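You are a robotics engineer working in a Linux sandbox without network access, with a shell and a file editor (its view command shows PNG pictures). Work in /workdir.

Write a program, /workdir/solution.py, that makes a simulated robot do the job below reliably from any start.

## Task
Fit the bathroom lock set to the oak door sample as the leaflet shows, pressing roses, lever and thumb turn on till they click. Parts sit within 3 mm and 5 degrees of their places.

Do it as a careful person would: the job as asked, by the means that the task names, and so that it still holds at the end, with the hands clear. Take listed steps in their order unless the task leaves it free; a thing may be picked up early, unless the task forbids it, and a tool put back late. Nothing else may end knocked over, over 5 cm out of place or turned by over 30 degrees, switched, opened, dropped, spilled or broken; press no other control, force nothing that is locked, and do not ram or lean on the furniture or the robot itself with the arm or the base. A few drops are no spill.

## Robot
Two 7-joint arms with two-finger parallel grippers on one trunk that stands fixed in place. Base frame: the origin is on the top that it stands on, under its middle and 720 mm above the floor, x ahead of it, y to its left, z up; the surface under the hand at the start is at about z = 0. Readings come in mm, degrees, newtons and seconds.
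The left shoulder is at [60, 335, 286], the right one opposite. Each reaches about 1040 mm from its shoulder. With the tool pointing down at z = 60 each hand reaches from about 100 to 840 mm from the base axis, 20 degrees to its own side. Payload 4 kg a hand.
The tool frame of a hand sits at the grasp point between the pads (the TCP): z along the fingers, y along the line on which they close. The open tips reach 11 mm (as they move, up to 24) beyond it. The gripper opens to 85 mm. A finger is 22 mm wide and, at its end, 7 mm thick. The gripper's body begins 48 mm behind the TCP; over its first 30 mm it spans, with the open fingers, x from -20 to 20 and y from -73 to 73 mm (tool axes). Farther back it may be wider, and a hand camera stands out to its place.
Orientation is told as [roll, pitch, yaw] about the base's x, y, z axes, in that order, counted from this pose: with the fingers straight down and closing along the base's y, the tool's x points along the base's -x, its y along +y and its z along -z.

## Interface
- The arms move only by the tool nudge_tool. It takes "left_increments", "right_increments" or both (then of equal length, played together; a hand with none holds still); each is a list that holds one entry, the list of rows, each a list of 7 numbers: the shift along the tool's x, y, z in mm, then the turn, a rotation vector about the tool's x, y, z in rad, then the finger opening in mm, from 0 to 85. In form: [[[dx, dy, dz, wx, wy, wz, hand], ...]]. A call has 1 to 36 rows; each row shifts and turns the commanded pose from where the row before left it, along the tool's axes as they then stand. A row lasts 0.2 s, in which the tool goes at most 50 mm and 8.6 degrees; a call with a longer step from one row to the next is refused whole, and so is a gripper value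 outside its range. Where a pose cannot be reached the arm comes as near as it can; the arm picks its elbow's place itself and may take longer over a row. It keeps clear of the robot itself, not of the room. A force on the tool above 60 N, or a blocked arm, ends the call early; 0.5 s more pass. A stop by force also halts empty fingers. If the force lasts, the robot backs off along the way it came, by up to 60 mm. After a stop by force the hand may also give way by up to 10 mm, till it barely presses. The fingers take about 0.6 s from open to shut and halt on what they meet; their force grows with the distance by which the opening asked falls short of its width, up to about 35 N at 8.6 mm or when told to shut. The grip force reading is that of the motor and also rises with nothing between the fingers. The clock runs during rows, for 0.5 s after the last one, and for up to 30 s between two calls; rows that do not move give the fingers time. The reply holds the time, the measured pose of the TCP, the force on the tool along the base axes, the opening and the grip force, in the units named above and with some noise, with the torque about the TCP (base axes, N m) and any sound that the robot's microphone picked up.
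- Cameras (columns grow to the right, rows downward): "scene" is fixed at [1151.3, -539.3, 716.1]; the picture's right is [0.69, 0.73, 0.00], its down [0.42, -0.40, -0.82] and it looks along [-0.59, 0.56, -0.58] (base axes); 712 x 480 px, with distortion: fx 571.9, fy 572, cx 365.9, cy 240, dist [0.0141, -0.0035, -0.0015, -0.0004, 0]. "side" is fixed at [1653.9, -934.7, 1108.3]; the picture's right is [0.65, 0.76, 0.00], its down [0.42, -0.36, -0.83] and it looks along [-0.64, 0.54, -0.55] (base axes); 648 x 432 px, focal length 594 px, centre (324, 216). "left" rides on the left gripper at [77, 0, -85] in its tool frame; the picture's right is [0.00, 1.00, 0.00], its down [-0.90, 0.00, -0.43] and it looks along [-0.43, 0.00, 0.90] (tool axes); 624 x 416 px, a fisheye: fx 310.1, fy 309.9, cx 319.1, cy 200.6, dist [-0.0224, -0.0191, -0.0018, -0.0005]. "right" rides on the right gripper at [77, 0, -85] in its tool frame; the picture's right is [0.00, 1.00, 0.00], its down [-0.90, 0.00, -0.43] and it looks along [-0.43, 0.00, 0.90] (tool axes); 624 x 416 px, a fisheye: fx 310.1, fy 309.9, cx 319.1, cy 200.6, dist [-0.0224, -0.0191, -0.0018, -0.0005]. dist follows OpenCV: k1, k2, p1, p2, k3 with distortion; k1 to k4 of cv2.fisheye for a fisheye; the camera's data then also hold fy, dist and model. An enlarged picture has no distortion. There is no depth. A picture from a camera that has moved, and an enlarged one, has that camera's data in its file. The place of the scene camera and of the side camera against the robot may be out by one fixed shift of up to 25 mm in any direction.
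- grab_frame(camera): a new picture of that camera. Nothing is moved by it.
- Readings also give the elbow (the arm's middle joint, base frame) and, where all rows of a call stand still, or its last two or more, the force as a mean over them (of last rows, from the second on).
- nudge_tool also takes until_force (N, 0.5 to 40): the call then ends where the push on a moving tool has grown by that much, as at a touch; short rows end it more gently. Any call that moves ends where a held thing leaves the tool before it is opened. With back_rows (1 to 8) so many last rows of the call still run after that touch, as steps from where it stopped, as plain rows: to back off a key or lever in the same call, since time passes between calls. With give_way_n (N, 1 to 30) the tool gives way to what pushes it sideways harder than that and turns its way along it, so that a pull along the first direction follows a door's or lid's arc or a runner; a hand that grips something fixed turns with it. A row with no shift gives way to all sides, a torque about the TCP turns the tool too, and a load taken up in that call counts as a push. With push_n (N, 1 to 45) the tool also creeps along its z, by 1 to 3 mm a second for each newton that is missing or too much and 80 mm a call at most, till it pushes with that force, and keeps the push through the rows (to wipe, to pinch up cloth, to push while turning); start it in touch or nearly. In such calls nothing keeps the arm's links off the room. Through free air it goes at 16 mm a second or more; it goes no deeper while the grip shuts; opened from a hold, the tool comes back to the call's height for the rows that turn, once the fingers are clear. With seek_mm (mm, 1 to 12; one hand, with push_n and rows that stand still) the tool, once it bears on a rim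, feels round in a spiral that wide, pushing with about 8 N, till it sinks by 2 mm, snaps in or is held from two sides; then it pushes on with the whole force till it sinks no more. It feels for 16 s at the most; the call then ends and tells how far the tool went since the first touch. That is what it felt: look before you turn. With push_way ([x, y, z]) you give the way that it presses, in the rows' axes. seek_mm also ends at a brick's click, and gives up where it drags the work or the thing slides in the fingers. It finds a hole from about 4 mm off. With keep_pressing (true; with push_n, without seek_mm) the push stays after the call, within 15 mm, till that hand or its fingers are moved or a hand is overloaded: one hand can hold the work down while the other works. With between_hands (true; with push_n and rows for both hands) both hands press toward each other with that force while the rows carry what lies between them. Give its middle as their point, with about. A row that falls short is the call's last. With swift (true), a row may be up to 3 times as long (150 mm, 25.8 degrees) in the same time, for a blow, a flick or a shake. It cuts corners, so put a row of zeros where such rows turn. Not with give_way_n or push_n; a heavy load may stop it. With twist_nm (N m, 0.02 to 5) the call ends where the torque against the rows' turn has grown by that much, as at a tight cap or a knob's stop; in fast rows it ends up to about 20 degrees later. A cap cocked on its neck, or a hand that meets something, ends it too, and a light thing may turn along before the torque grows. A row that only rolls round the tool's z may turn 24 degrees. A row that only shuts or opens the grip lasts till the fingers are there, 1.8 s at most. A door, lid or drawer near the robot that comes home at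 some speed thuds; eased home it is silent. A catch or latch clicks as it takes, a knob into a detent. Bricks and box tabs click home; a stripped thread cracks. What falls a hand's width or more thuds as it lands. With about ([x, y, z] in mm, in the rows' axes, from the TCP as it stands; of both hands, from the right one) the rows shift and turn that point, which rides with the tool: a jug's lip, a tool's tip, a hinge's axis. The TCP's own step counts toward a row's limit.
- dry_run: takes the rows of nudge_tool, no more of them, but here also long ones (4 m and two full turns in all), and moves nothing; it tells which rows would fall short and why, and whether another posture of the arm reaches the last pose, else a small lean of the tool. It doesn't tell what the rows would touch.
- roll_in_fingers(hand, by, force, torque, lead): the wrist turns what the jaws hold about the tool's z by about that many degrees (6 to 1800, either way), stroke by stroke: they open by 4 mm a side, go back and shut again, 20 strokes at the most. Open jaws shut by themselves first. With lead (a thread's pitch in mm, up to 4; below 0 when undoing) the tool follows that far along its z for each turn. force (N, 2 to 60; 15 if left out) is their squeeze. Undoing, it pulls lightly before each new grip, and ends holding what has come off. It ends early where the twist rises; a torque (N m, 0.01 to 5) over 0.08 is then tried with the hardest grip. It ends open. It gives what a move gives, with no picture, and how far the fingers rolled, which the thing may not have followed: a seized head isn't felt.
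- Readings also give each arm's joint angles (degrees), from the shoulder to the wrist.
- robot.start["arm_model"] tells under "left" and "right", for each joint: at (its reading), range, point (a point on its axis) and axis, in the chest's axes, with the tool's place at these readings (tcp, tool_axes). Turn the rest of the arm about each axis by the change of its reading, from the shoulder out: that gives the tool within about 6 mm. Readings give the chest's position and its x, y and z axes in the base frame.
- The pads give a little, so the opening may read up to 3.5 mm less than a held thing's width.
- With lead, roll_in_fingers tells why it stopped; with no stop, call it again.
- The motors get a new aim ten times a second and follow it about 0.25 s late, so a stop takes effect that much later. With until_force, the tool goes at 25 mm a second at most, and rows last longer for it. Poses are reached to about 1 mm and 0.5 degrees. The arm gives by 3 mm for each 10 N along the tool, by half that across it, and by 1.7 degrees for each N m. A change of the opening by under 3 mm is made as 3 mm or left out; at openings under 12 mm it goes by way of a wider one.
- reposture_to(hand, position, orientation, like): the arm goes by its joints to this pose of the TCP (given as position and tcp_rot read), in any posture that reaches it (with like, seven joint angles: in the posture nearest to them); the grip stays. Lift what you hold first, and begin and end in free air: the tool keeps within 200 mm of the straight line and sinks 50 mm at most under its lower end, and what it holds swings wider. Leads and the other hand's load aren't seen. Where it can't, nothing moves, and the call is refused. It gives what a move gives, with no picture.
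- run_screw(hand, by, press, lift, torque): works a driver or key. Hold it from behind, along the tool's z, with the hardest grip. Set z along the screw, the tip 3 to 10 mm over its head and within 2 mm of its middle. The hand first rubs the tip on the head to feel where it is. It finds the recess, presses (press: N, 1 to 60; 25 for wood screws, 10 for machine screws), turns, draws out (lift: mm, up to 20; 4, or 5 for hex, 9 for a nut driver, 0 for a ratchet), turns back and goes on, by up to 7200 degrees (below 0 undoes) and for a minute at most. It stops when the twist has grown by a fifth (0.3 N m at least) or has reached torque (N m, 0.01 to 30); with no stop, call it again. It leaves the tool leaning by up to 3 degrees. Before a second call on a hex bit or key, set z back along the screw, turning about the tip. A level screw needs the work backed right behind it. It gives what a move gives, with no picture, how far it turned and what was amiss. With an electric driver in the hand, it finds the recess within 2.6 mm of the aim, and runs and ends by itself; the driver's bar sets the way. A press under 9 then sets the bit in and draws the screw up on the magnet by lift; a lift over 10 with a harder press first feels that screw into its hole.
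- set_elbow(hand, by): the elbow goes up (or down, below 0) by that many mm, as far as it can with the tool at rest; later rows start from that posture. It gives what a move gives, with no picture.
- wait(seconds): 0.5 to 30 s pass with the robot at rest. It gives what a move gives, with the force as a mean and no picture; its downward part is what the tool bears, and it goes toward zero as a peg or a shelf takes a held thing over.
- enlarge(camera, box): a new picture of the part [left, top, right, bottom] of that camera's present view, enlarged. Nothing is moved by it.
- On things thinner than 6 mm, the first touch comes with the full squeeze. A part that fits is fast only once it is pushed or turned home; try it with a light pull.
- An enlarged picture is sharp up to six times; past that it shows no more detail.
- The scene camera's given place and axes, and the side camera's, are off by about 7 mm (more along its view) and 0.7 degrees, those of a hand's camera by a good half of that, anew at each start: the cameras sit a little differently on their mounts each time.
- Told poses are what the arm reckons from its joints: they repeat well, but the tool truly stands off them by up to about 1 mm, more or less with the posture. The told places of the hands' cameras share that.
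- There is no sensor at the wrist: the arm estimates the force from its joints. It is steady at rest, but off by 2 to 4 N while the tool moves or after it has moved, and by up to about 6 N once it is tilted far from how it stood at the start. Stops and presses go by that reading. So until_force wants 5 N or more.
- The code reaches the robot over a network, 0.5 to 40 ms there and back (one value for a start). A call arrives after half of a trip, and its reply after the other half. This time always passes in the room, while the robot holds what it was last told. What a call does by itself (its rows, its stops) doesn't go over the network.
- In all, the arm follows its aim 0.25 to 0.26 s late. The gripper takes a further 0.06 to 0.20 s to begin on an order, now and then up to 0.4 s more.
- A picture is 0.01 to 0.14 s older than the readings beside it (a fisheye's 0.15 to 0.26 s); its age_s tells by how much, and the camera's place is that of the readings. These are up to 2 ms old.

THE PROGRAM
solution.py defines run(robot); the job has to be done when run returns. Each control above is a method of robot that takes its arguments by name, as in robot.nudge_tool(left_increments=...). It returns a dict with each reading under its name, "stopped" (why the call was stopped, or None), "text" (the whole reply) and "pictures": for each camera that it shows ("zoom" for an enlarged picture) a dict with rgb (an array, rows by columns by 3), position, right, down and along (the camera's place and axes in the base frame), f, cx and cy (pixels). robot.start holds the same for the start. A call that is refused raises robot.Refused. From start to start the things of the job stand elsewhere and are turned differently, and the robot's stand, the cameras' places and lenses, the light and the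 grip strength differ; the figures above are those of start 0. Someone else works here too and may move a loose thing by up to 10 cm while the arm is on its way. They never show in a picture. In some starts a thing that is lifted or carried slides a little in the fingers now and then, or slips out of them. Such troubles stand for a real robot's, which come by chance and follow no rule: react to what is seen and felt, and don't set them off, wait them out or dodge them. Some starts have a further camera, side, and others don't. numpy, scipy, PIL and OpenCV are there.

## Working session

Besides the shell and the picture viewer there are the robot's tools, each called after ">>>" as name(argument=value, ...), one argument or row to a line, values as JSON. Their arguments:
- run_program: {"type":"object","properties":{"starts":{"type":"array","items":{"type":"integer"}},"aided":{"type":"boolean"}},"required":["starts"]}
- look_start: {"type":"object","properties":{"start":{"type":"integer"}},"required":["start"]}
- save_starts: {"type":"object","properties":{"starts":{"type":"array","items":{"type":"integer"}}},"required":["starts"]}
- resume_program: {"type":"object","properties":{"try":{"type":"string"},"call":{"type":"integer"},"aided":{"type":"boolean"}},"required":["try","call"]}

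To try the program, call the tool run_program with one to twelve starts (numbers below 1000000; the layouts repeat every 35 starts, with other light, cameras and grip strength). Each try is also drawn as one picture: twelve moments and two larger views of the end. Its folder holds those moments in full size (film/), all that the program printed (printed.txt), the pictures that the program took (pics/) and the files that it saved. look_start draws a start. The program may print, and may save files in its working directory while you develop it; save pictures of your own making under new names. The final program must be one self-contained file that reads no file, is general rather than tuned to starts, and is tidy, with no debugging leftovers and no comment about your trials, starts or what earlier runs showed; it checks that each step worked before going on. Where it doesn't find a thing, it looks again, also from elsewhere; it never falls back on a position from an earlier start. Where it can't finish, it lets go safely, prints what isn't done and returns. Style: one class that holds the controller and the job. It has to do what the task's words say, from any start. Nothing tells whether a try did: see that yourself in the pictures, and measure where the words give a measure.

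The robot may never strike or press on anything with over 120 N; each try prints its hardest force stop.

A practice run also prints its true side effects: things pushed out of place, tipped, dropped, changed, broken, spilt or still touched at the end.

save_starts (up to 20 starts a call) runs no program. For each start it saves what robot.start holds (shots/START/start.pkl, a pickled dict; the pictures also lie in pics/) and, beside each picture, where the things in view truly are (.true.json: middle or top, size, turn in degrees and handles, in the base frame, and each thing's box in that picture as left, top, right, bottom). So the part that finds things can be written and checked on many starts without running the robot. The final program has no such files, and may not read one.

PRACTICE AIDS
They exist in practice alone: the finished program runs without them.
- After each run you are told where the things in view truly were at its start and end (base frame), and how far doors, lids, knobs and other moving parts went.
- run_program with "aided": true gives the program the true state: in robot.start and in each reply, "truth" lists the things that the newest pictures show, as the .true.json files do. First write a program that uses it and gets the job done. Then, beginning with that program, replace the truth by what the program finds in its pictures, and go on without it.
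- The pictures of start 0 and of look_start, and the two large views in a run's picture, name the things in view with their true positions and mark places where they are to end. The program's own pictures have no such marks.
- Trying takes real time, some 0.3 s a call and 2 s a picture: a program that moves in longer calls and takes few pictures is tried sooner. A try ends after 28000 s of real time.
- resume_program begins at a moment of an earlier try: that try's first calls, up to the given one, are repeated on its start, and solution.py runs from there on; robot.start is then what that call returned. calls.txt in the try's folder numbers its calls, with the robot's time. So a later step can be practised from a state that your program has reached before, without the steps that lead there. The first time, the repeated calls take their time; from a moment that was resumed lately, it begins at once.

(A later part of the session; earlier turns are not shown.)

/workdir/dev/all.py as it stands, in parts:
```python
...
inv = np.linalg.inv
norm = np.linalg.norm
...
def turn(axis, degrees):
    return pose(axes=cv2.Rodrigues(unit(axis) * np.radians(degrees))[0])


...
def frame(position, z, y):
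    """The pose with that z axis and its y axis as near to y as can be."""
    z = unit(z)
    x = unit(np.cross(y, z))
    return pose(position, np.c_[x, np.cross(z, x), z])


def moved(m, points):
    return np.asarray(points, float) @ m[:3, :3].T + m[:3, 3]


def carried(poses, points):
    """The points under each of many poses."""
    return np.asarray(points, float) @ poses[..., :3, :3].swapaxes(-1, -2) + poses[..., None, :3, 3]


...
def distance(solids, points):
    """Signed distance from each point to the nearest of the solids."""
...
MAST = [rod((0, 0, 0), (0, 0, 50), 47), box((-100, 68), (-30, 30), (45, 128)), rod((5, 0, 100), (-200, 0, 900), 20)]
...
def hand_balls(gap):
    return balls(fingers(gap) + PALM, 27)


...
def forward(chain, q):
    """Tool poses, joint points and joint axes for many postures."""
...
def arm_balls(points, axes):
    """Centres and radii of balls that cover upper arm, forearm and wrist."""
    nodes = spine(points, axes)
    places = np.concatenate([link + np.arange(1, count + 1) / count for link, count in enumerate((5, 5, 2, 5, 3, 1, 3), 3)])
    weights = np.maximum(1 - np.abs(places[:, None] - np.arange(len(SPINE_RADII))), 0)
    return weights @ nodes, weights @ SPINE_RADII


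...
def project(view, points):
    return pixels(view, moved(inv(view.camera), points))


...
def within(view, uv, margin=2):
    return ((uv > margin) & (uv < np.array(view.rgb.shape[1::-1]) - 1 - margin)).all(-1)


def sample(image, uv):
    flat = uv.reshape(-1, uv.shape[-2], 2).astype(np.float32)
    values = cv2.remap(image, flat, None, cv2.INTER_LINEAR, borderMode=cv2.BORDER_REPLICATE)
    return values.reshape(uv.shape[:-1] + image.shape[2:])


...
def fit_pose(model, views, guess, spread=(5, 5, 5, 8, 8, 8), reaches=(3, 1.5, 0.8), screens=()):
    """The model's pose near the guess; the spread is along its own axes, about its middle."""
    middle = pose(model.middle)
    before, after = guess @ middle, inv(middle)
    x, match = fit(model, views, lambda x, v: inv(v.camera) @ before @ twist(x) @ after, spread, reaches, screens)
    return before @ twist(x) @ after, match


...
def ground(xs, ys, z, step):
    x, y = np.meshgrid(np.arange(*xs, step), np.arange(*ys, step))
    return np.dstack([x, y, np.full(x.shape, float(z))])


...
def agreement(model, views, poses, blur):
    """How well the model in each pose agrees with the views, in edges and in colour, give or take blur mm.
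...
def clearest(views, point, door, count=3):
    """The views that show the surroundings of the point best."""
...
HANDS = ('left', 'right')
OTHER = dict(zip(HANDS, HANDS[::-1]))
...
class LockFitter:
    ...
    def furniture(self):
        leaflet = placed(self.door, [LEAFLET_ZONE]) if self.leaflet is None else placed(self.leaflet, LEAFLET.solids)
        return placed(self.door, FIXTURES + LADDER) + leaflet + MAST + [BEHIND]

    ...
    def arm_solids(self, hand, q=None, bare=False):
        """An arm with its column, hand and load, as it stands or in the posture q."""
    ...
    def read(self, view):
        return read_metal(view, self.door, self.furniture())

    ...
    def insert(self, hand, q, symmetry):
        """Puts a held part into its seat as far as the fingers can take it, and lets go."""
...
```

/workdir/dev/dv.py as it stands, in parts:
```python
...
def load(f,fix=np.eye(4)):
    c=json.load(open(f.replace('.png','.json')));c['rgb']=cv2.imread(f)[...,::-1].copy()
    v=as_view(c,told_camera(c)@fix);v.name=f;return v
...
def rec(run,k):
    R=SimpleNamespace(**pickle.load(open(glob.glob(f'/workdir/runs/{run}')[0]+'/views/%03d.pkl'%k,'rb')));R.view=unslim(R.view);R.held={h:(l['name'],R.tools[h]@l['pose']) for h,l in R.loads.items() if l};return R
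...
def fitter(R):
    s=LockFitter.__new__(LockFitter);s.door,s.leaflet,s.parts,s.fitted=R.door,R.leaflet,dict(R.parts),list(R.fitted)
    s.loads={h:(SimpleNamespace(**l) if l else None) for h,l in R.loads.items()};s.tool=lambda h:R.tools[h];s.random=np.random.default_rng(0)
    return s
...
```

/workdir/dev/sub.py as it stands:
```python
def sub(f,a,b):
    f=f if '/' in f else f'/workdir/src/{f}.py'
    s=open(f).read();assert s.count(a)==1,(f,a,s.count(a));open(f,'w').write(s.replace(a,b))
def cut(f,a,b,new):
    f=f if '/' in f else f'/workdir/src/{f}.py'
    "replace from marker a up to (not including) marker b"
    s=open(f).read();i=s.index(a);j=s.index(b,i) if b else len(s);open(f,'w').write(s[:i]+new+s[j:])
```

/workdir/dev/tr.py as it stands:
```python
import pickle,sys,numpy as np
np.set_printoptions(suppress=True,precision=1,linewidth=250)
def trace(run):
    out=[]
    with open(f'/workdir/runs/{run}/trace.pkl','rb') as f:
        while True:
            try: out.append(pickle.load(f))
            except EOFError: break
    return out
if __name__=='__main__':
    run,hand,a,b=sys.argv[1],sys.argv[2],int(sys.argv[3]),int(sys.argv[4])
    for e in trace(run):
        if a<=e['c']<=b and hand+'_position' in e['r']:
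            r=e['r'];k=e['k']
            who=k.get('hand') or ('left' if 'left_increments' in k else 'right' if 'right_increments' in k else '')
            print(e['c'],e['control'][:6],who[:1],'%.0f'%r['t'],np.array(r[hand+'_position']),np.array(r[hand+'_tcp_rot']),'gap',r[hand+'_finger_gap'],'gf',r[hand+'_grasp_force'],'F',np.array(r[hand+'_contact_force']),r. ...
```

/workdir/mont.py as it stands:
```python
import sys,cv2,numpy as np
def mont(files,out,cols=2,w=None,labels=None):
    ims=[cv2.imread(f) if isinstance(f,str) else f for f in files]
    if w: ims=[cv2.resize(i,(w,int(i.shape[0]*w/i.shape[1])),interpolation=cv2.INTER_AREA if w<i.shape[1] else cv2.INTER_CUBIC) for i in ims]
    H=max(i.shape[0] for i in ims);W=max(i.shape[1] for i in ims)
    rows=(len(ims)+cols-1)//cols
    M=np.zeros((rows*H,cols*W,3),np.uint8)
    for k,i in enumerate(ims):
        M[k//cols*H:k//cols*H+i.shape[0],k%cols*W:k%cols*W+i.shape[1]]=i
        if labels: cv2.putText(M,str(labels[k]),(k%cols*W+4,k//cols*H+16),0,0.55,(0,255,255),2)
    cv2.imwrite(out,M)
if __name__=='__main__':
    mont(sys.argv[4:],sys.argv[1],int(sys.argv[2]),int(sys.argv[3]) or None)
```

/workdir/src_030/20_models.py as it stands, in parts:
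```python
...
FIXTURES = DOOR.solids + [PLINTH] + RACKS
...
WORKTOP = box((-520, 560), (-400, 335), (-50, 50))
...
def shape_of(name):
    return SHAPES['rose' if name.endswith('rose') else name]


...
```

View /workdir/v/a.png

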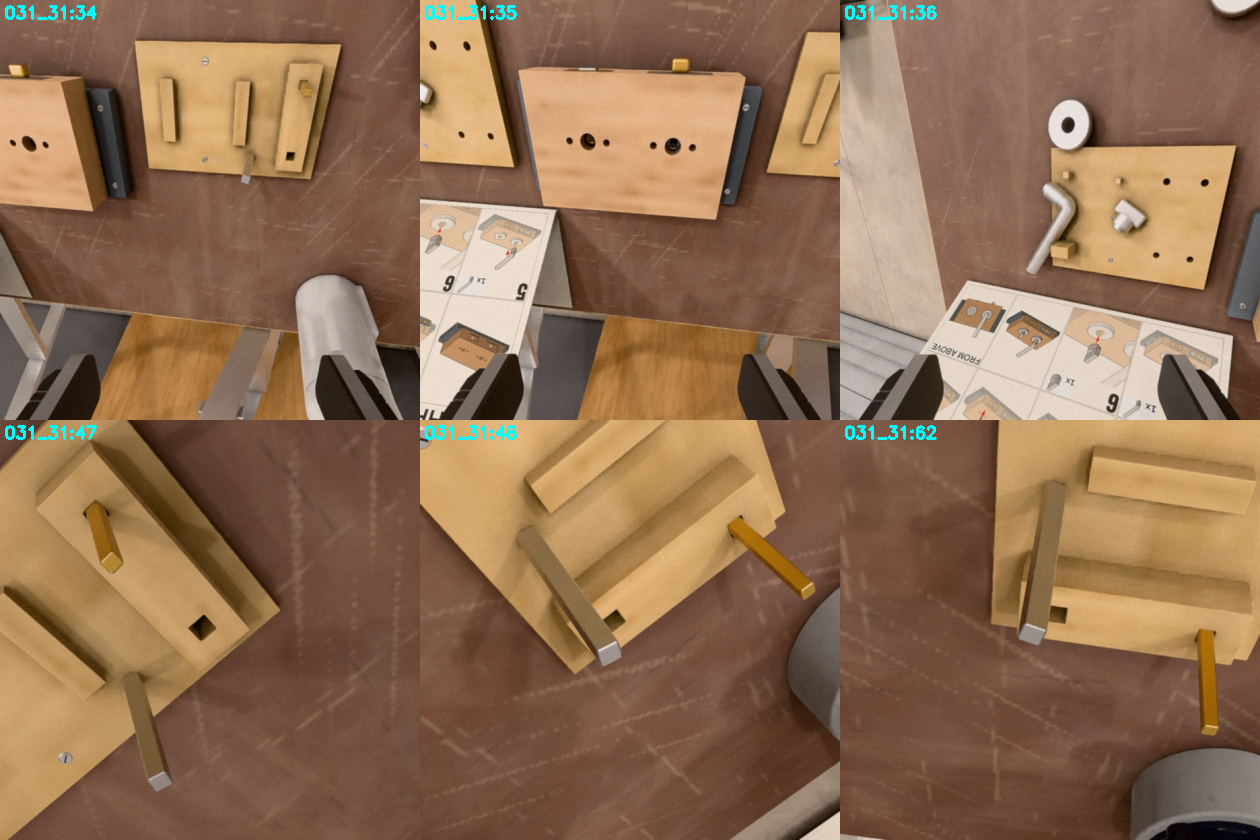

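```bash
cd /workdir; export OMP_NUM_THREADS=1 OPENBLAS_NUM_THREADS=1; cat dev/t22.py; python3 dev/tr.py 031_start26 right 72 117 | cut -c1-150; grep -c REFUSED runs/03*/log.txt | tr '\n' ' '; python3 - <<'EOF'
import sys;sys.path.insert(0,'/workdir/dev')
from tr import trace
for e in trace('031_start26'):
    if e['c'] in (78,79,80,81,82,83,84,97): print(e['c'],e['control'],{k:v for k,v in e['r'].items() if k in('stopped','note','notes','right_joint angles')}, list(e['r'])[-4:])
EOF
```

```text
exec(open('/workdir/dev/dv.py').read())
import re
def mkf(run):
    S=pickle.load(open(sorted(glob.glob(f'/workdir/runs/{run}/state*.pkl'))[0],'rb'));s=LockFitter.__new__(LockFitter);s.__dict__.update(S);s.loads={h:None for h in HANDS}
    s.now={h+'_finger_gap':40 for h in HANDS};return s
s=mkf('024_start11');print(s.arm_room('left',np.array([[-6.,53.2,-7.4,112.4,-79.4,100.2,-82.9],[-6.9,56.1,-7.4,113.2,-83.,100.4,-82.9]]),[]))
for f in sorted(glob.glob('/workdir/runs/02[34]_start*/log.txt')):
    run=f.split('/')[-2]
    for l in open(f):
        if 'REFUSED' in l and '[' in l:
            s=mkf(run);hand=l.split('moved ')[1].split()[0];a,b,o=[np.array(x.split(),float) for x in re.findall(r'\[([^\]]*)\]',l)]
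            way=np.linspace(a,b,21);tools,p,ax=forward(s.chains[hand],way);c,r=arm_balls(p,ax);other=s.arm_solids(OTHER[hand],o)
            hb=hand_balls(40);hc=carried(tools,hb[:,:3])
            tr=tools[:,:3,3]
            own=np.concatenate([p[:,1,None]*np.c_[np.ones((5,2)),np.linspace(.2,1,5)],c[:,:8]],1);palm=carried(tools,[(0,0,-30),(30,0,-110),(0,0,-190),(0,0,-300)])
            print(run,l.split()[1],hand,'armarm %.0f handarm %.0f self %.0f mast %.0f sink %.0f stray %.0f lim %.0f maxd %.0f'%((distance(other,c)-r).min(),(distance(other,hc)-hb[:,3]).min(),norm(own[:,:,None]-palm[:,None],axis=3).min()-125,min((distance(MAST,c)-r).min(),(distance(MAST,hc)-hb[:,3]).min()),min(tr[[0,-1],2])-tr[:,2].min(),norm(tr-np.linspace(tr[0],tr[-1],21),axis=1).max(),limit_room(s.chains[hand],way).min(),np.abs(b-a).max()),b)
73 repost l 154 [ 228.8 -328.7  404.7] [-0.3  0.  89.9] gap 85.3 gf 0.0 F [-1.3 -0.7 -0.1]  
74 repost r 159 [ 261.2 -181.2  163.5] [   2.2  -35.6 -129.7] gap 85.3 gf 0.1 F [0. 1. 2.]  
75 repost r 162 [238.7  24.  129.5] [-10.8 -13.7 -73.5] gap 85.3 gf 0.1 F [0.  1.3 1.8]  
76 repost r 163 [183.  126.2 125.1] [ -7.7  -3.1 -47.7] gap 85.3 gf 0.1 F [-1.  -0.2  0.1]  
77 repost r 164 [144.1 173.4 125.6] [ -4.3   1.  -34.5] gap 85.3 gf 0.0 F [-0.2 -0.9  1. ]  
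78 nudge_ r 165 [116.7 200.1 127.5] [ -1.7   3.  -26.6] gap 85.3 gf 0.0 F [-0.7  0.7  1.2]  
79 nudge_ r 166 [116.7 199.9 128.6] [ -1.8   3.  -26.6] gap 85.3 gf 0.0 F [-0.5  0.3  0.9]  
80 wait  167 [116.8 199.8 128.5] [ -1.8   3.  -26.6] gap 85.3 gf 0.0 F [-0.4  0.2  0.9]  
82 nudge_ r 168 [116.8 199.8 128.5] [ -1.8   3.  -26.6] gap 37.6 gf 0.1 F [-0.5  0.2  1. ]  
83 nudge_ r 169 [116.2 201.4 125.3] [ -1.8   3.  -26.5] gap 37.6 gf 0.1 F [-0.8 -0.7  0.4]  
84 nudge_ r 170 [116.2 201.3 125.4] [ -1.8   3.  -26.6] gap 37.6 gf 0.0 F [-0.8 -0.8  0.4]  
85 repost r 173 [ 185.2 -166.7  202.1] [-29.9 -15.7 -56.6] gap 37.6 gf 0.0 F [-1.4  0.8  0.7]  
86 repost r 175 [ 228.5 -328.3  404.7] [  -0.1    0.1 -116.6] gap 37.6 gf 0.1 F [ 0.4  0.2 -0.3]  
87 repost l 178 [ 228.8 -328.1  404.5] [  -0.1    0.  -116.5] gap 37.6 gf 0.0 F [ 0.5  0.2 -0.2]  
88 wait  179 [ 228.8 -328.1  404.5] [  -0.1    0.  -116.5] gap 37.6 gf 0.1 F [ 0.5  0.3 -0.2]  
90 repost l 185 [ 228.8 -328.1  404.5] [  -0.1    0.  -116.5] gap 37.6 gf 0.0 F [ 0.4  0.1 -0.3]  
91 wait  186 [ 228.8 -328.1  404.5] [  -0.1    0.  -116.5] gap 37.6 gf 0.0 F [ 0.3  0.2 -0.2]  
93 repost l 192 [ 228.8 -328.1  404.5] [  -0.1    0.  -116.5] gap 37.6 gf 0.1 F [0.5 0.3 0. ]  
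94 repost r 195 [340.1 -66.  318.4] [  0.4   0.6 -68.1] gap 37.6 gf 0.0 F [-0.5 -0.4  0.5]  
95 repost r 196 [263.3 100.6 234.9] [  0.5   2.4 -44.5] gap 37.6 gf 0.0 F [-1.3 -1.1 -0.5]  
96 repost r 198 [190.6 168.1 184.4] [  0.4   3.4 -32.8] gap 37.6 gf 0.1 F [ 0.2 -0.5  0.7]  
97 nudge_ r 199 [122.7 205.8 143.5] [  0.2   3.7 -24.2] gap 37.6 gf 0.1 F [-0.5 -0.1  0.1]  
98 repost r 202 [297.  -40.7 355.2] [  8.   -3.7 -55.2] gap 37.6 gf 0.2 F [ 0.  -1.   0.3]  
99 repost r 204 [ 228.7 -328.6  404.9] [  -0.2    0.1 -109.6] gap 37.6 gf 0.0 F [-0.4 -0.3  1.1]  
100 repost l 208 [ 228.7 -328.6  404.8] [  -0.2    0.  -109.6] gap 37.6 gf 0.0 F [-0.5 -0.2  1.1]  
101 wait  209 [ 228.7 -328.6  404.8] [  -0.2    0.  -109.5] gap 37.6 gf 0.1 F [-0.5 -0.2  1.1]  
103 repost l 213 [ 228.7 -328.6  404.9] [  -0.2    0.  -109.5] gap 37.6 gf 0.0 F [-0.4 -0.3  1.1]  
104 wait  214 [ 228.7 -328.6  404.8] [  -0.2    0.  -109.6] gap 37.6 gf 0.1 F [-0.3 -0.3  0.9]  
106 repost l 220 [ 228.7 -328.6  404.8] [  -0.2    0.  -109.5] gap 37.6 gf 0.1 F [-0.4 -0.4  1.1]  
107 repost r 222 [335.4 -63.7 312. ] [ -0.4   5.6 -62.6] gap 37.6 gf 0.0 F [ 0.3 -0.6  0.4]  
108 repost r 224 [117.7 209.  128. ] [  0.4  14.  -21.2] gap 37.6 gf 0.1 F [-0.4 -0.5  0.6]  
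109 wait  225 [117.8 208.8 128.4] [  0.4  14.  -20.9] gap 37.6 gf 0.0 F [-0.3 -0.1  0.7]  
111 nudge_ r 226 [117.8 208.9 128.4] [  0.4  14.  -20.9] gap 37.6 gf 0.0 F [-0.3 -0.2  0.7]  
112 nudge_ r 227 [103.8 213.4  64.7] [  0.4  14.  -20.9] gap 37.6 gf 0.2 F [-0.6 -0.8 -0.2]  
113 nudge_ r 229 [ 95.8 216.3  30.2] [  0.4  14.  -20.9] gap 37.6 gf 0.1 F [-0.1 -0.9  0.8]  
114 nudge_ r 230 [ 95.9 216.3  30.4] [  0.4  14.  -20.8] gap 19.9 gf 53.9 F [ 0.  -0.9  1. ]  
115 nudge_ r 232 [ 95.7 216.  131.2] [  0.4  14.  -20.9] gap 19.9 gf 54.9 F [-0.6 -0.1 -2. ]  
116 repost r 235 [154.6 209.5 141.4] [ -7.    8.9 -67.9] gap 19.9 gf 55.0 F [-0.5 -0.3 -1. ]  
117 repost r 238 [212.6 196.5 152.7] [  -8.8    2.4 -113.9] gap 19.9 gf 54.5 F [ 0.1 -0.4 -0.9]  
runs/030_start10/log.txt:4 runs/030_start13/log.txt:1 runs/030_start15/log.txt:3 runs/030_start16/log.txt:2 runs/030_start17/log.txt:3 runs/030_start18/log.txt:2 runs/030_start20/log.txt:1 runs/030_start21/log.txt:0 runs/030_start23/log.txt:0 runs/030_start25/log.txt:3 runs/031_start19/log.txt:3 runs/031_start22/log.txt:7 runs/031_start24/log.txt:4 runs/031_start26/log.txt:17 runs/031_start27/log.txt:7 runs/031_start28/log.txt:4 runs/031_start29/log.txt:2 runs/031_start30/log.txt:2 runs/031_start31/log.txt:0 runs/031_start32/log.txt:6 78 nudge_tool {'stopped': None, 'right_joint angles': [71.8, 41.8, -17.4, 82.0, 9.5, 58.4, 63.4]} ['right hand out of reach, approached as far as the arm can', "right joints allow a turn about the tool's z of", 'chest position', 'chest axes']
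79 nudge_tool {'stopped': None, 'right_joint angles': [71.8, 41.8, -17.5, 81.9, 9.5, 58.6, 63.4]} ['right hand out of reach, approached as far as the arm can', "right joints allow a turn about the tool's z of", 'chest position', 'chest axes']
80 wait {'stopped': None, 'right_joint angles': [71.8, 41.8, -17.5, 81.9, 9.5, 58.6, 63.4]} ['right_joint angles', 'right_elbow', 'chest position', 'chest axes']
81 enlarge {'stopped': None} ['stopped', '2.83 times; it has an f, cx and cy of its own']
82 nudge_tool {'stopped': None, 'right_joint angles': [71.8, 41.8, -17.5, 81.9, 9.5, 58.5, 63.4]} ['right_elbow', "right joints allow a turn about the tool's z of", 'chest position', 'chest axes']
83 nudge_tool {'stopped': None, 'right_joint angles': [71.9, 42.1, -17.4, 81.8, 9.6, 58.3, 63.3]} ['right hand out of reach, approached as far as the arm can', "right joints allow a turn about the tool's z of", 'chest position', 'chest axes']
84 nudge_tool {'stopped': None, 'right_joint angles': [71.9, 42.1, -17.4, 81.9, 9.6, 58.3, 63.3]} ['right hand out of reach, approached as far as the arm can', "right joints allow a turn about the tool's z of", 'chest position', 'chest axes']
97 nudge_tool {'stopped': None, 'right_joint angles': [74.6, 39.4, -11.3, 81.9, 4.4, 57.9, 70.2]} ['right hand out of reach, approached as far as the arm can', "right joints allow a turn about the tool's z of", 'chest position', 'chest axes']
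```

```bash
cd /workdir; sed -n '1,141p' src/30_vision.py
```

```text
# ---------------------------------------------------------------- pictures

def as_view(picture, camera):
    """A picture with the pose of its camera (x right, y down, z along)."""
    lens = picture['dist'] if picture.get('model') == 'fisheye' else None
    return SimpleNamespace(rgb=picture['rgb'], camera=camera, f=float(picture['f']), lens=lens, blurs={},
                           centre=np.array([picture['cx'], picture['cy']], float), screens=[], slack=0.4)


def told_camera(picture):
    return frame(picture['position'], picture['along'], picture['down'])


def pixels(view, points):
    """Pixels of points that are given in the camera's axes."""
    if view.lens is None:
        return view.centre + view.f * points[..., :2] / np.maximum(points[..., 2:], 1e-3)
    angle = np.minimum(np.arccos(unit(points)[..., 2:]), 1.4)
    return view.centre + view.f * unit(points[..., :2]) * angle * np.polyval([*view.lens[::-1], 1], angle ** 2)


def project(view, points):
    return pixels(view, moved(inv(view.camera), points))


def rays(view, uv):
    return np.concatenate([(uv - view.centre) / view.f, np.ones_like(uv[..., :1])], -1)


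def within(view, uv, margin=2):
    return ((uv > margin) & (uv < np.array(view.rgb.shape[1::-1]) - 1 - margin)).all(-1)


def sample(image, uv):
    flat = uv.reshape(-1, uv.shape[-2], 2).astype(np.float32)
    values = cv2.remap(image, flat, None, cv2.INTER_LINEAR, borderMode=cv2.BORDER_REPLICATE)
    return values.reshape(uv.shape[:-1] + image.shape[2:])


def smoothed(view, level):
    """Brightness and two colour differences, smoothed for steps of 2 ** level pixels."""
    mix = np.array([[0.33, 0.34, 0.33], [1.2, -1.2, 0.0], [0.0, 0.9, -0.9]], np.float32)
    return cv2.GaussianBlur(cv2.transform(view.rgb.astype(np.float32), mix), (0, 0), 0.7 * 2 ** level)


def find_edges(model, view, to_camera, reach, screens=()):
    """Looks across each visible edge, reach mm to either side, for the step in the picture."""
    screens = placed(inv(to_camera) @ inv(view.camera), [*view.screens, *screens])
    p, t, index = visible_edges(model, inv(to_camera)[:3, 3], screens)
    c = moved(to_camera, p)
    uv = pixels(view, c)
    keep = within(view, uv, 5) & (c[:, 2] > 20)
    if keep.sum() < 4:
        return None
    p, t, c, uv = p[keep], t[keep], c[keep], uv[keep]
    along = unit(pixels(view, c + 0.1 * t @ to_camera[:3, :3].T) - uv)
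    across = along[:, ::-1] * [1, -1]
    span = max(reach * view.f / np.median(c[:, 2]), 2.5)
    level = int(np.clip(np.round(np.log2(span / 9)), 0, 3))
    step = 0.5 * 2 ** level
    count = int(span / step) + 3
    offsets = step * np.arange(-count, count + 1)
    grid = uv[:, None] + offsets[:, None] * across[:, None]
    if level not in view.blurs:
        view.blurs[level] = smoothed(view, level)
    middle, before, after = (sample(view.blurs[level], grid + k * 4 * step * along[:, None]) for k in (0, -1, 1))
    profile = (middle + before + after) / 3
    slope = norm(profile[:, 4:] - profile[:, :-4], axis=2)
    oblique = norm(after - before, axis=2)[:, 2:-2]
    slope = np.maximum(slope - 0.3 * oblique, 0) / (0.5 + profile[:, 2:-2, 0] / 240)
    a, b, d = slope[:, :-2], slope[:, 1:-1], slope[:, 2:]
    peak = (b >= a) & (b > d) & (b > 3)
    at = offsets[3:-3] + step * (a - d) / (2 * np.minimum(a - 2 * b + d, -1e-6)) * peak
    strength = np.where(peak, b / (b + 14), 0)
    planes = unit(np.cross(rays(view, uv), rays(view, uv + along)))
    slide = -(planes[:, :2] * across).sum(1) * c[:, 2] / view.f
    blur = np.maximum(np.minimum(0.06 * model.edges[index[keep], 12:], 0.6), 0.9 * np.median(c[:, 2]) / view.f)
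    return SimpleNamespace(points=p, planes=planes, offsets=at * slide[:, None], strength=strength, blur=blur)


def fit(model, views, place, spread, reaches=(3, 1.5, 0.8), screens=()):
    """Finds the numbers x, expected within the spread, for which the model's edges best match
    the views. place(x, view) gives the model's pose in the view's camera. Each view may also
    be off by its slack. Returns x, followed by each view's shift, and how well the edges matched (0 to 1)."""
    count = len(spread)
    prior = np.r_[spread, [v.slack for v in views for _ in 'xy']] ** -2.0
    x = np.zeros(len(prior))

    def posed(x, k):
        return shift(*x[count + 2 * k:count + 2 * k + 2]) @ place(x[:count], views[k])

    match = 0.0
    for reach in reaches:
        last = [(k, e) for k, v in enumerate(views) if (e := find_edges(model, v, posed(x, k), reach, screens))]
        for width in reach * np.array([0.8, 0.55, 0.4, 0.3, 0.22]):
            normal, gradient, hits = np.diag(prior), prior * x, []
            for k, e in last:
                m = posed(x, k)
                rows = (e.planes[:, :, None] * np.c_[e.points, np.ones(len(e.points))][:, None]).reshape(-1, 12)
                misses = (rows @ m[:3].ravel())[:, None] + e.offsets
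                soft = np.maximum(width, e.blur)
                votes = e.strength / (1 + (misses / soft) ** 2) ** 2
                best = votes.argmax(1)[:, None]
                miss, vote = (np.take_along_axis(a, best, 1)[:, 0] for a in (misses, votes))
                columns = np.r_[:count, count + 2 * k, count + 2 * k + 1]
                steps = 1e-3 * np.eye(len(x))[columns]
                jacobian = rows @ np.array([(posed(x + s, k) - m)[:3].ravel() / 1e-3 for s in steps]).T
                weighted = jacobian.T * vote / (1.5 * soft[:, 0]) ** 2
                normal[np.ix_(columns, columns)] += weighted @ jacobian
                gradient[columns] += weighted @ miss
                hits.append(vote)
            x -= np.linalg.solve(normal, gradient)
            match = float(np.concatenate(hits).mean()) if hits else 0.0
    return x, match


def shifted(views, shifts):
    """The views with the shifts that a fit has found for them."""
    return [SimpleNamespace(**{**vars(v), 'camera': v.camera @ shift(-x, -y)}) for v, (x, y) in zip(views, shifts.reshape(-1, 2))]


def fit_pose(model, views, guess, spread=(5, 5, 5, 8, 8, 8), reaches=(3, 1.5, 0.8), screens=()):
    """The model's pose near the guess; the spread is along its own axes, about its middle."""
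    middle = pose(model.middle)
    before, after = guess @ middle, inv(middle)
    x, match = fit(model, views, lambda x, v: inv(v.camera) @ before @ twist(x) @ after, spread, reaches, screens)
    return before @ twist(x) @ after, match


def support(model, views, part, screens, tolerance=0.45):
    """How well each edge point of the part shows in the views, from 0 to 1."""
    found = [e for view in views if (e := find_edges(model, view, inv(view.camera) @ part, 3 * tolerance, screens))]
    votes = [(e.strength / (1 + (e.offsets / np.maximum(tolerance, e.blur)) ** 2) ** 2).max(1) for e in found]
    return np.concatenate(votes + [np.zeros(0)])


def evidence(model, views, part, screens, tolerance=0.45):
    """By how much the part's edges show better than chance would have it."""
    return (support(model, views, part, screens, tolerance) - 0.16 - 0.1 * tolerance).sum()
```

```bash
cd /workdir; export OMP_NUM_THREADS=1 OPENBLAS_NUM_THREADS=1; cat > dev/t32.py <<'EOF'
exec(open('/workdir/dev/dv.py').read());sys.path.insert(0,'/workdir/dev')
from tr import trace
import re
def mkf(run):
    S=pickle.load(open(sorted(glob.glob(f'/workdir/runs/{run}/state*.pkl'))[0],'rb'));s=LockFitter.__new__(LockFitter);s.__dict__.update(S);s.loads={h:None for h in HANDS}
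    s.now={h+'_finger_gap':40 for h in HANDS};return s
def gaps(s,hand,q,o):
    tools,p,ax=forward(s.chains[hand],np.atleast_2d(q));c,r=arm_balls(p,ax);other=s.arm_solids(OTHER[hand],o)
    hb=hand_balls(40);hc=carried(tools,hb[:,:3])
    own=np.concatenate([p[:,1,None]*np.c_[np.ones((5,2)),np.linspace(.2,1,5)],c[:,:8]],1);palm=carried(tools,[(0,0,-30),(30,0,-110),(0,0,-190),(0,0,-300)])
    wr=carried(tools,[(0,0,z) for z in range(-100,-311,-30)])
    return np.array([(distance(other,c)-r).min(),(distance(other,hc)-hb[:,3]).min(),distance(other,wr).min(),norm(own[:,:,None]-palm[:,None],axis=3).min()-125,min((distance(MAST,c)-r).min(),(distance(MAST,hc)-hb[:,3]).min())])
if __name__=='__main__':
  low=[]
  for d in sorted(glob.glob('/workdir/runs/03*_start*')):
    run=d.split('/')[-1];s=mkf(run)
    for e in trace(run):
        r=e['r']
        if 'left_position' not in r or e['control'] not in('nudge_tool','reposture_to'): continue
        hand=e['k'].get('hand') or ('left' if 'left_increments' in e['k'] else 'right')
        odd=[k for k in r if 'out of reach' in k or 'clear' in k]
        g=gaps(s,hand,np.array(r[hand+'_joint angles']),np.array(r[OTHER[hand]+'_joint angles']))
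        if odd: print(run,e['c'],hand,'SHORT',g.round(),np.round(r[hand+'_position']),str(r[odd[0]])[:60])
        elif g[[0,1,3,4]].min()<26: low.append((run,e['c'],hand,g.round()))
  for l in low[::max(1,len(low)//45)]: print(*l)
EOF
python3 dev/t32.py
```

```text
031_start26 78 right SHORT [ 20. -13.  71. 215. 121.] [117. 200. 128.] row 2 (row 2: the arm would meet the other arm; short by 25.
031_start26 79 right SHORT [ 20. -13.  71. 215. 121.] [117. 200. 129.] row 1 (row 1: the arm would meet the other arm; short by 24.
031_start26 83 right SHORT [ 21. -14.  72. 215. 122.] [116. 201. 125.] row 1 (row 1: the arm would meet the other arm; short by 32.
031_start26 84 right SHORT [ 22. -13.  73. 215. 121.] [116. 201. 125.] row 1 (row 1: the arm would meet the other arm; short by 20.
031_start26 97 right SHORT [ 28. -14.  76. 215. 132.] [123. 206. 144.] row 4 (row 4: the arm would meet the other arm; short by 30.
030_start10 280 left [ 24.  24.  82. 148. 159.]
030_start10 410 left [ 75.  25.  97. 187. 260.]
030_start10 466 right [ 33.  25. 100. 246. 274.]
030_start13 369 left [ 24.  39.  77. 142. 185.]
030_start13 433 right [ 27.  23.  93. 244. 264.]
030_start15 86 left [ 67.  24.  90. 195. 253.]
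030_start15 309 right [ 39.  22.  81. 225. 239.]
030_start15 316 right [ 39.  24.  78. 220. 239.]
030_start15 323 right [ 53.  19.  78. 223. 239.]
030_start16 135 left [106.  23. 147. 160. 108.]
030_start16 387 left [ 69.  16.  77. 176. 263.]
030_start17 121 left [101.  24. 150. 165. 150.]
030_start17 367 right [ 54.  18.  74. 257. 267.]
030_start17 437 right [100.  12. 101. 195. 319.]
030_start18 342 right [ 47.  25.  83. 246. 266.]
030_start18 423 left [ 93.  -0.  91. 178. 257.]
030_start20 164 left [103.  16. 103. 163. 264.]
030_start20 209 right [168. 165. 207. 164.  14.]
030_start20 478 right [107.   4. 112. 194. 316.]
030_start21 440 right [ 82.  16.  91. 194. 313.]
030_start23 86 left [ 66.  21.  89. 196. 253.]
030_start25 89 right [ 52.  14.  74. 179. 293.]
030_start25 393 left [118.  13. 117. 160. 262.]
031_start19 210 left [ 43.  15.  90. 156. 181.]
031_start19 365 right [ 17.  39.  96. 244. 271.]
031_start19 404 right [117.  20. 119. 162. 321.]
031_start19 461 left [ 73.  -2.  74. 205. 254.]
031_start22 302 left [ 57.  20.  92. 182. 182.]
031_start22 440 left [133.  18. 131. 178. 253.]
031_start24 399 left [ 90.  14.  91. 181. 269.]
031_start24 420 left [ 73.  26.  96. 186. 253.]
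031_start26 111 right [ 47.   0.  84. 211. 126.]
031_start26 122 left [ 65.  18. 144. 156.  35.]
031_start26 436 right [109.  25. 109. 154. 324.]
031_start27 75 left [ 74.  21. 145. 155.  31.]
031_start27 414 left [ 87.  13.  91. 196. 259.]
031_start27 486 left [ 35.  22.  90. 207. 255.]
031_start28 161 left [ 79.  25. 123. 137. 128.]
031_start28 525 right [ 59.   0.  75. 181. 291.]
031_start28 545 right [ 19.  32.  98. 244. 263.]
031_start29 309 right [ 75.  25. 104. 228. 265.]
031_start29 460 left [ 93.   1.  90. 169. 260.]
031_start30 419 left [ 24.  23.  77. 172. 234.]
031_start30 439 left [ 24.  60.  79. 166. 202.]
031_start30 587 right [ 29.  22. 100. 245. 264.]
031_start30 598 right [ 21.  23.  91. 245. 263.]
031_start32 264 right [ 75.  23. 104. 185. 138.]
031_start32 498 left [ 49.   9.  60. 166. 250.]
```

```bash
cd /workdir; export OMP_NUM_THREADS=1 OPENBLAS_NUM_THREADS=1; sed -n '/^def spindle_shape/,/^def /p;/^def shape(/,/^def /p' src/20_models.py; sed -n '/^def ground/,/^def /p' src/*.py; sed -n '/^def door_shape/,/^def /p' src/20_models.py; cat > dev/t33.py <<'EOF'
exec(open('/workdir/dev/dv.py').read())
def top_at(door, points):
    flat = moved(inv(door), points) * (1, 1, 0)
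    tops = [s.frame[2, 3] + s.half[2] for s in FIXTURES]
    return np.max([top * (distance([s], flat + (top - 1) * Z) < 0) for s, top in zip(FIXTURES, tops)], 0)
def standing(model, views, door, spots, furniture, tries=6):
    poses = np.tile(np.eye(4), (len(spots), 1, 1))
    poses[:, :3, 3] = spots * (1, 1, 0) + top_at(door, spots)[:, None] * Z
    total, count = np.zeros((2, len(spots)))
    for view in views:
        ends = carried(poses, [20 * Z, model.length * Z])
        uv = project(view, ends)
        seen = (within(view, uv) & (sample(view.metal[model.colour], uv).sum(2) > 128)).all(1)
        if seen.any():
            total[seen] += agreement(model, [view], poses[seen], 2)
            count += seen
    scores = total / (count + 0.3)
    found=[]
    for _ in range(tries):
        k = scores.argmax(); sc=scores[k]
        scores[norm(spots - spots[k], axis=1) < 15] = 0
        best=max((fit_pose(model, views, poses[k] @ turn(Z, a), (3, 3, 1, 0.7, 0.7, 12), (4, 2, 1, 0.7), furniture) for a in (0, 30, 60)),key=itemgetter(1))
        found.append((best[1],best[0],sc,count[k]))
    return found
for a,b in ((34,40),(49,55),(64,70),(77,83),(88,94),(47,48),(62,63)):
    Rs=[rec('031_start31',k) for k in range(a,b+1)];s=fitter(Rs[0]);views=[s.read(R.view) for R in Rs];t=time.time()
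    spots=moved(s.door,ground(*((c - h, c + h) for c, h in zip(WORKTOP.frame[:2, 3], WORKTOP.half)), 0, 3)).reshape(-1,3)
    for name in ('thick spindle','thin spindle'):
        f=standing(shape_of(name),views,s.door,spots,s.furniture())
        print(a,name[:5],'%.1fs'%(time.time()-t),' '.join('%s m%.2f s%.2f n%d a%.2f|'%(moved(inv(s.door),m[:3,3]).round(),mt,sc,n,agreement(shape_of(name),clearest(views,m[:3,3]+40*Z,s.door) or views,m[None],.8)[0]) for mt,m,sc,n in f[:4]))
EOF
python3 dev/t33.py
```

```text
def shape(solids, edges, **more):
    points = skin(solids, 3.0 if max(s.half.max() for s in solids) < 80 else 12.0)
    middle = (points[:, :3].min(0) + points[:, :3].max(0)) / 2
    arms = np.sqrt(points[:, :3].var(0).sum() - points[:, :3].var(0))
    return SimpleNamespace(solids=solids, edges=np.concatenate(edges), points=points[:, :3], normals=points[:, 3:],
                           middle=middle, arms=arms, radius=norm(points[:, :3] - middle, axis=1).max(), **more)


def door_shape():
def spindle_shape(half, length, colour):
    """Origin in the middle of the lower end."""
    bar = box((-half, half), (-half, half), (0, length))
    symmetries = [flip @ turn(Z, a) for flip in (np.eye(4), shift(z=length) @ turn(X, 180)) for a in range(0, 360, 90)]
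    coarse, fine = (edges_of(bar._replace(half=bar.half - (0.1, 0.1, 0.3)), step) for step in (0.9, 0.4))
    edges = [coarse[np.abs(coarse[:, 5]) > 0.5], fine[np.abs(fine[:, 5]) < 0.5]]
    return shape([bar], edges, colour=colour, lean=180, way=-Z, depth=54, nose=0 * Z, symmetries=symmetries,
                 length=length, pushed=(0, (0, 0, length), (12,)))


def rose_shape():
def ground(xs, ys, z, step):
    x, y = np.meshgrid(np.arange(*xs, step), np.arange(*ys, step))
    return np.dstack([x, y, np.full(x.shape, float(z))])


def log_colours(view):
def door_shape():
    body = box((-100, 100), (0, 130), (22, DOOR_TOP))
    edges = [edges_of(body, 3)]
    for x, recess in ((LATCH_X, 29.3), (BOLT_X, 22.8)):
        edges += [circle(np.array([x + dx, BACKSET, DOOR_TOP]), Z, r, step=1)
                  for dx, r in ((0, 7.7), (LUG_X, 3.05), (-LUG_X, 3.05))]
        edges.append(rectangle(np.array([x, 0, MORTISE_Z]), recess * X, 13.25 * Z, 3))
    return shape([body], edges)


def tube_shape(plate, tongue, tongue_fillet, ring, square, colour):Traceback (most recent call last):
  File "/workdir/dev/t33.py", line 29, in <module>
    f=standing(shape_of(name),views,s.door,spots,s.furniture())
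  File "/workdir/dev/t33.py", line 13, in standing
    seen = (within(view, uv) & (sample(view.metal[model.colour], uv).sum(2) > 128)).all(1)
                                ~~~~~~^^^^^^^^^^^^^^^^^^^^^^^^^^^^^^
  File "/workdir/dev/all.py", line 568, in sample
    values = cv2.remap(image, flat, None, cv2.INTER_LINEAR, borderMode=cv2.BORDER_REPLICATE)
cv2.error: OpenCV(4.12.0) /io/opencv/modules/imgproc/src/imgwarp.cpp:1713: error: (-215:Assertion failed) dst.cols < SHRT_MAX && dst.rows < SHRT_MAX && src.cols < SHRT_MAX && src.rows < SHRT_MAX in function 'remap'
```

```bash
cd /workdir; export OMP_NUM_THREADS=1 OPENBLAS_NUM_THREADS=1; python3 - <<'EOF'
exec(open('/workdir/dev/sub.py').read())
sub('/workdir/dev/t33.py',"""        seen = (within(view, uv) & (sample(view.metal[model.colour], uv).sum(2) > 128)).all(1)
""","""        seen = within(view, uv).all(1)
        column, row = uv[seen].astype(int).T
        seen[seen] = (view.metal[model.colour][row, column].sum(2) > 128).all(0)
""")
EOF
python3 dev/t33.py
```

```text
34 thick 7.4s [-280.   72.    5.] m0.37 s0.45 n3 a0.51| [-48.  -6.  -1.] m0.12 s0.44 n1 a0.43| [366.  94.  -1.] m0.09 s0.36 n1 a0.25| [355.  80.  14.] m0.10 s0.34 n1 a0.24|
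34 thin  13.3s [-323.   -2.   26.] m0.38 s0.52 n2 a0.45| [-340.   10.    6.] m0.28 s0.50 n2 a0.50| [-41.  -6.  -0.] m0.10 s0.43 n1 a0.43| [-281.   74.    7.] m0.24 s0.37 n3 a0.37|
49 thick 7.0s [329.  21.  15.] m0.11 s0.42 n2 a0.43| [-281.   72.    5.] m0.38 s0.37 n2 a0.55| [333.  83.  14.] m0.10 s0.35 n1 a0.15| [326. 108.  -1.] m0.12 s0.34 n1 a0.18|
49 thin  13.1s [-321.    2.   26.] m0.27 s0.50 n2 a0.35| [323.  85.  14.] m0.10 s0.42 n1 a0.17| [330. 109.   0.] m0.10 s0.39 n1 a0.24| [314. 109.  -0.] m0.14 s0.38 n1 a0.23|
64 thick 7.0s [-280.   72.    5.] m0.38 s0.50 n3 a0.52| [ 172. -199.   -1.] m0.12 s0.31 n3 a0.29| [317. -72.   1.] m0.10 s0.30 n4 a0.29| [321. -90.  -0.] m0.09 s0.28 n4 a0.21|
64 thin  12.7s [-325.    1.   25.] m0.31 s0.47 n2 a0.55| [-280.   74.    6.] m0.32 s0.43 n3 a0.43| [321.  60.  13.] m0.14 s0.29 n2 a0.25| [209. 117.  -0.] m0.09 s0.28 n2 a0.17|
77 thick 6.6s [-280.   72.    5.] m0.39 s0.43 n3 a0.45| [151. -14.  -1.] m0.20 s0.34 n2 a0.28| [150.   7.  -1.] m0.21 s0.33 n2 a0.28| [ 172. -191.   -1.] m0.13 s0.33 n3 a0.36|
77 thin  12.5s [-325.    1.   26.] m0.31 s0.48 n3 a0.53| [152.   6.  -0.] m0.25 s0.47 n2 a0.32| [151. -11.  -1.] m0.19 s0.47 n2 a0.28| [156.  26.  -1.] m0.22 s0.46 n2 a0.21|
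88 thick 7.2s [-280.   72.    6.] m0.37 s0.49 n3 a0.48| [328.  18.  14.] m0.14 s0.46 n3 a0.45| [354.  54.  13.] m0.15 s0.37 n3 a0.36| [ 173. -194.   -1.] m0.12 s0.35 n3 a0.35|
88 thin  13.2s [-324.   -1.   25.] m0.32 s0.54 n3 a0.53| [262.  92.  12.] m0.05 s0.46 n1 a0.15| [321.  85.  14.] m0.11 s0.43 n1 a0.13| [336. 110.  -1.] m0.20 s0.43 n1 a0.16|
47 thick 1.9s [-281.   72.    6.] m0.38 s0.57 n2 a0.75| [-329.   -2.   26.] m0.24 s0.42 n1 a0.33| [-352.   11.    6.] m0.17 s0.40 n1 a0.22| [-352.   -7.    6.] m0.30 s0.33 n1 a0.31|
47 thin  3.5s [-282.   71.    6.] m0.21 s0.53 n2 a0.44| [-325.   -2.   25.] m0.25 s0.53 n1 a0.49| [-346.    8.    6.] m0.07 s0.51 n1 a0.29| [-345.   -8.    6.] m0.17 s0.41 n1 a0.45|
62 thick 1.8s [-281.   72.    6.] m0.37 s0.58 n2 a0.73| [-352.   11.    6.] m0.17 s0.47 n1 a0.26| [-347.   -5.    6.] m0.17 s0.40 n1 a0.30| [-329.   -2.   26.] m0.21 s0.40 n1 a0.36|
62 thin  3.3s [-346.    8.    5.] m0.06 s0.61 n1 a0.35| [-282.   71.    6.] m0.22 s0.54 n2 a0.46| [-346.   -6.    6.] m0.24 s0.52 n1 a0.67| [-326.   -0.   26.] m0.24 s0.51 n1 a0.62|
```

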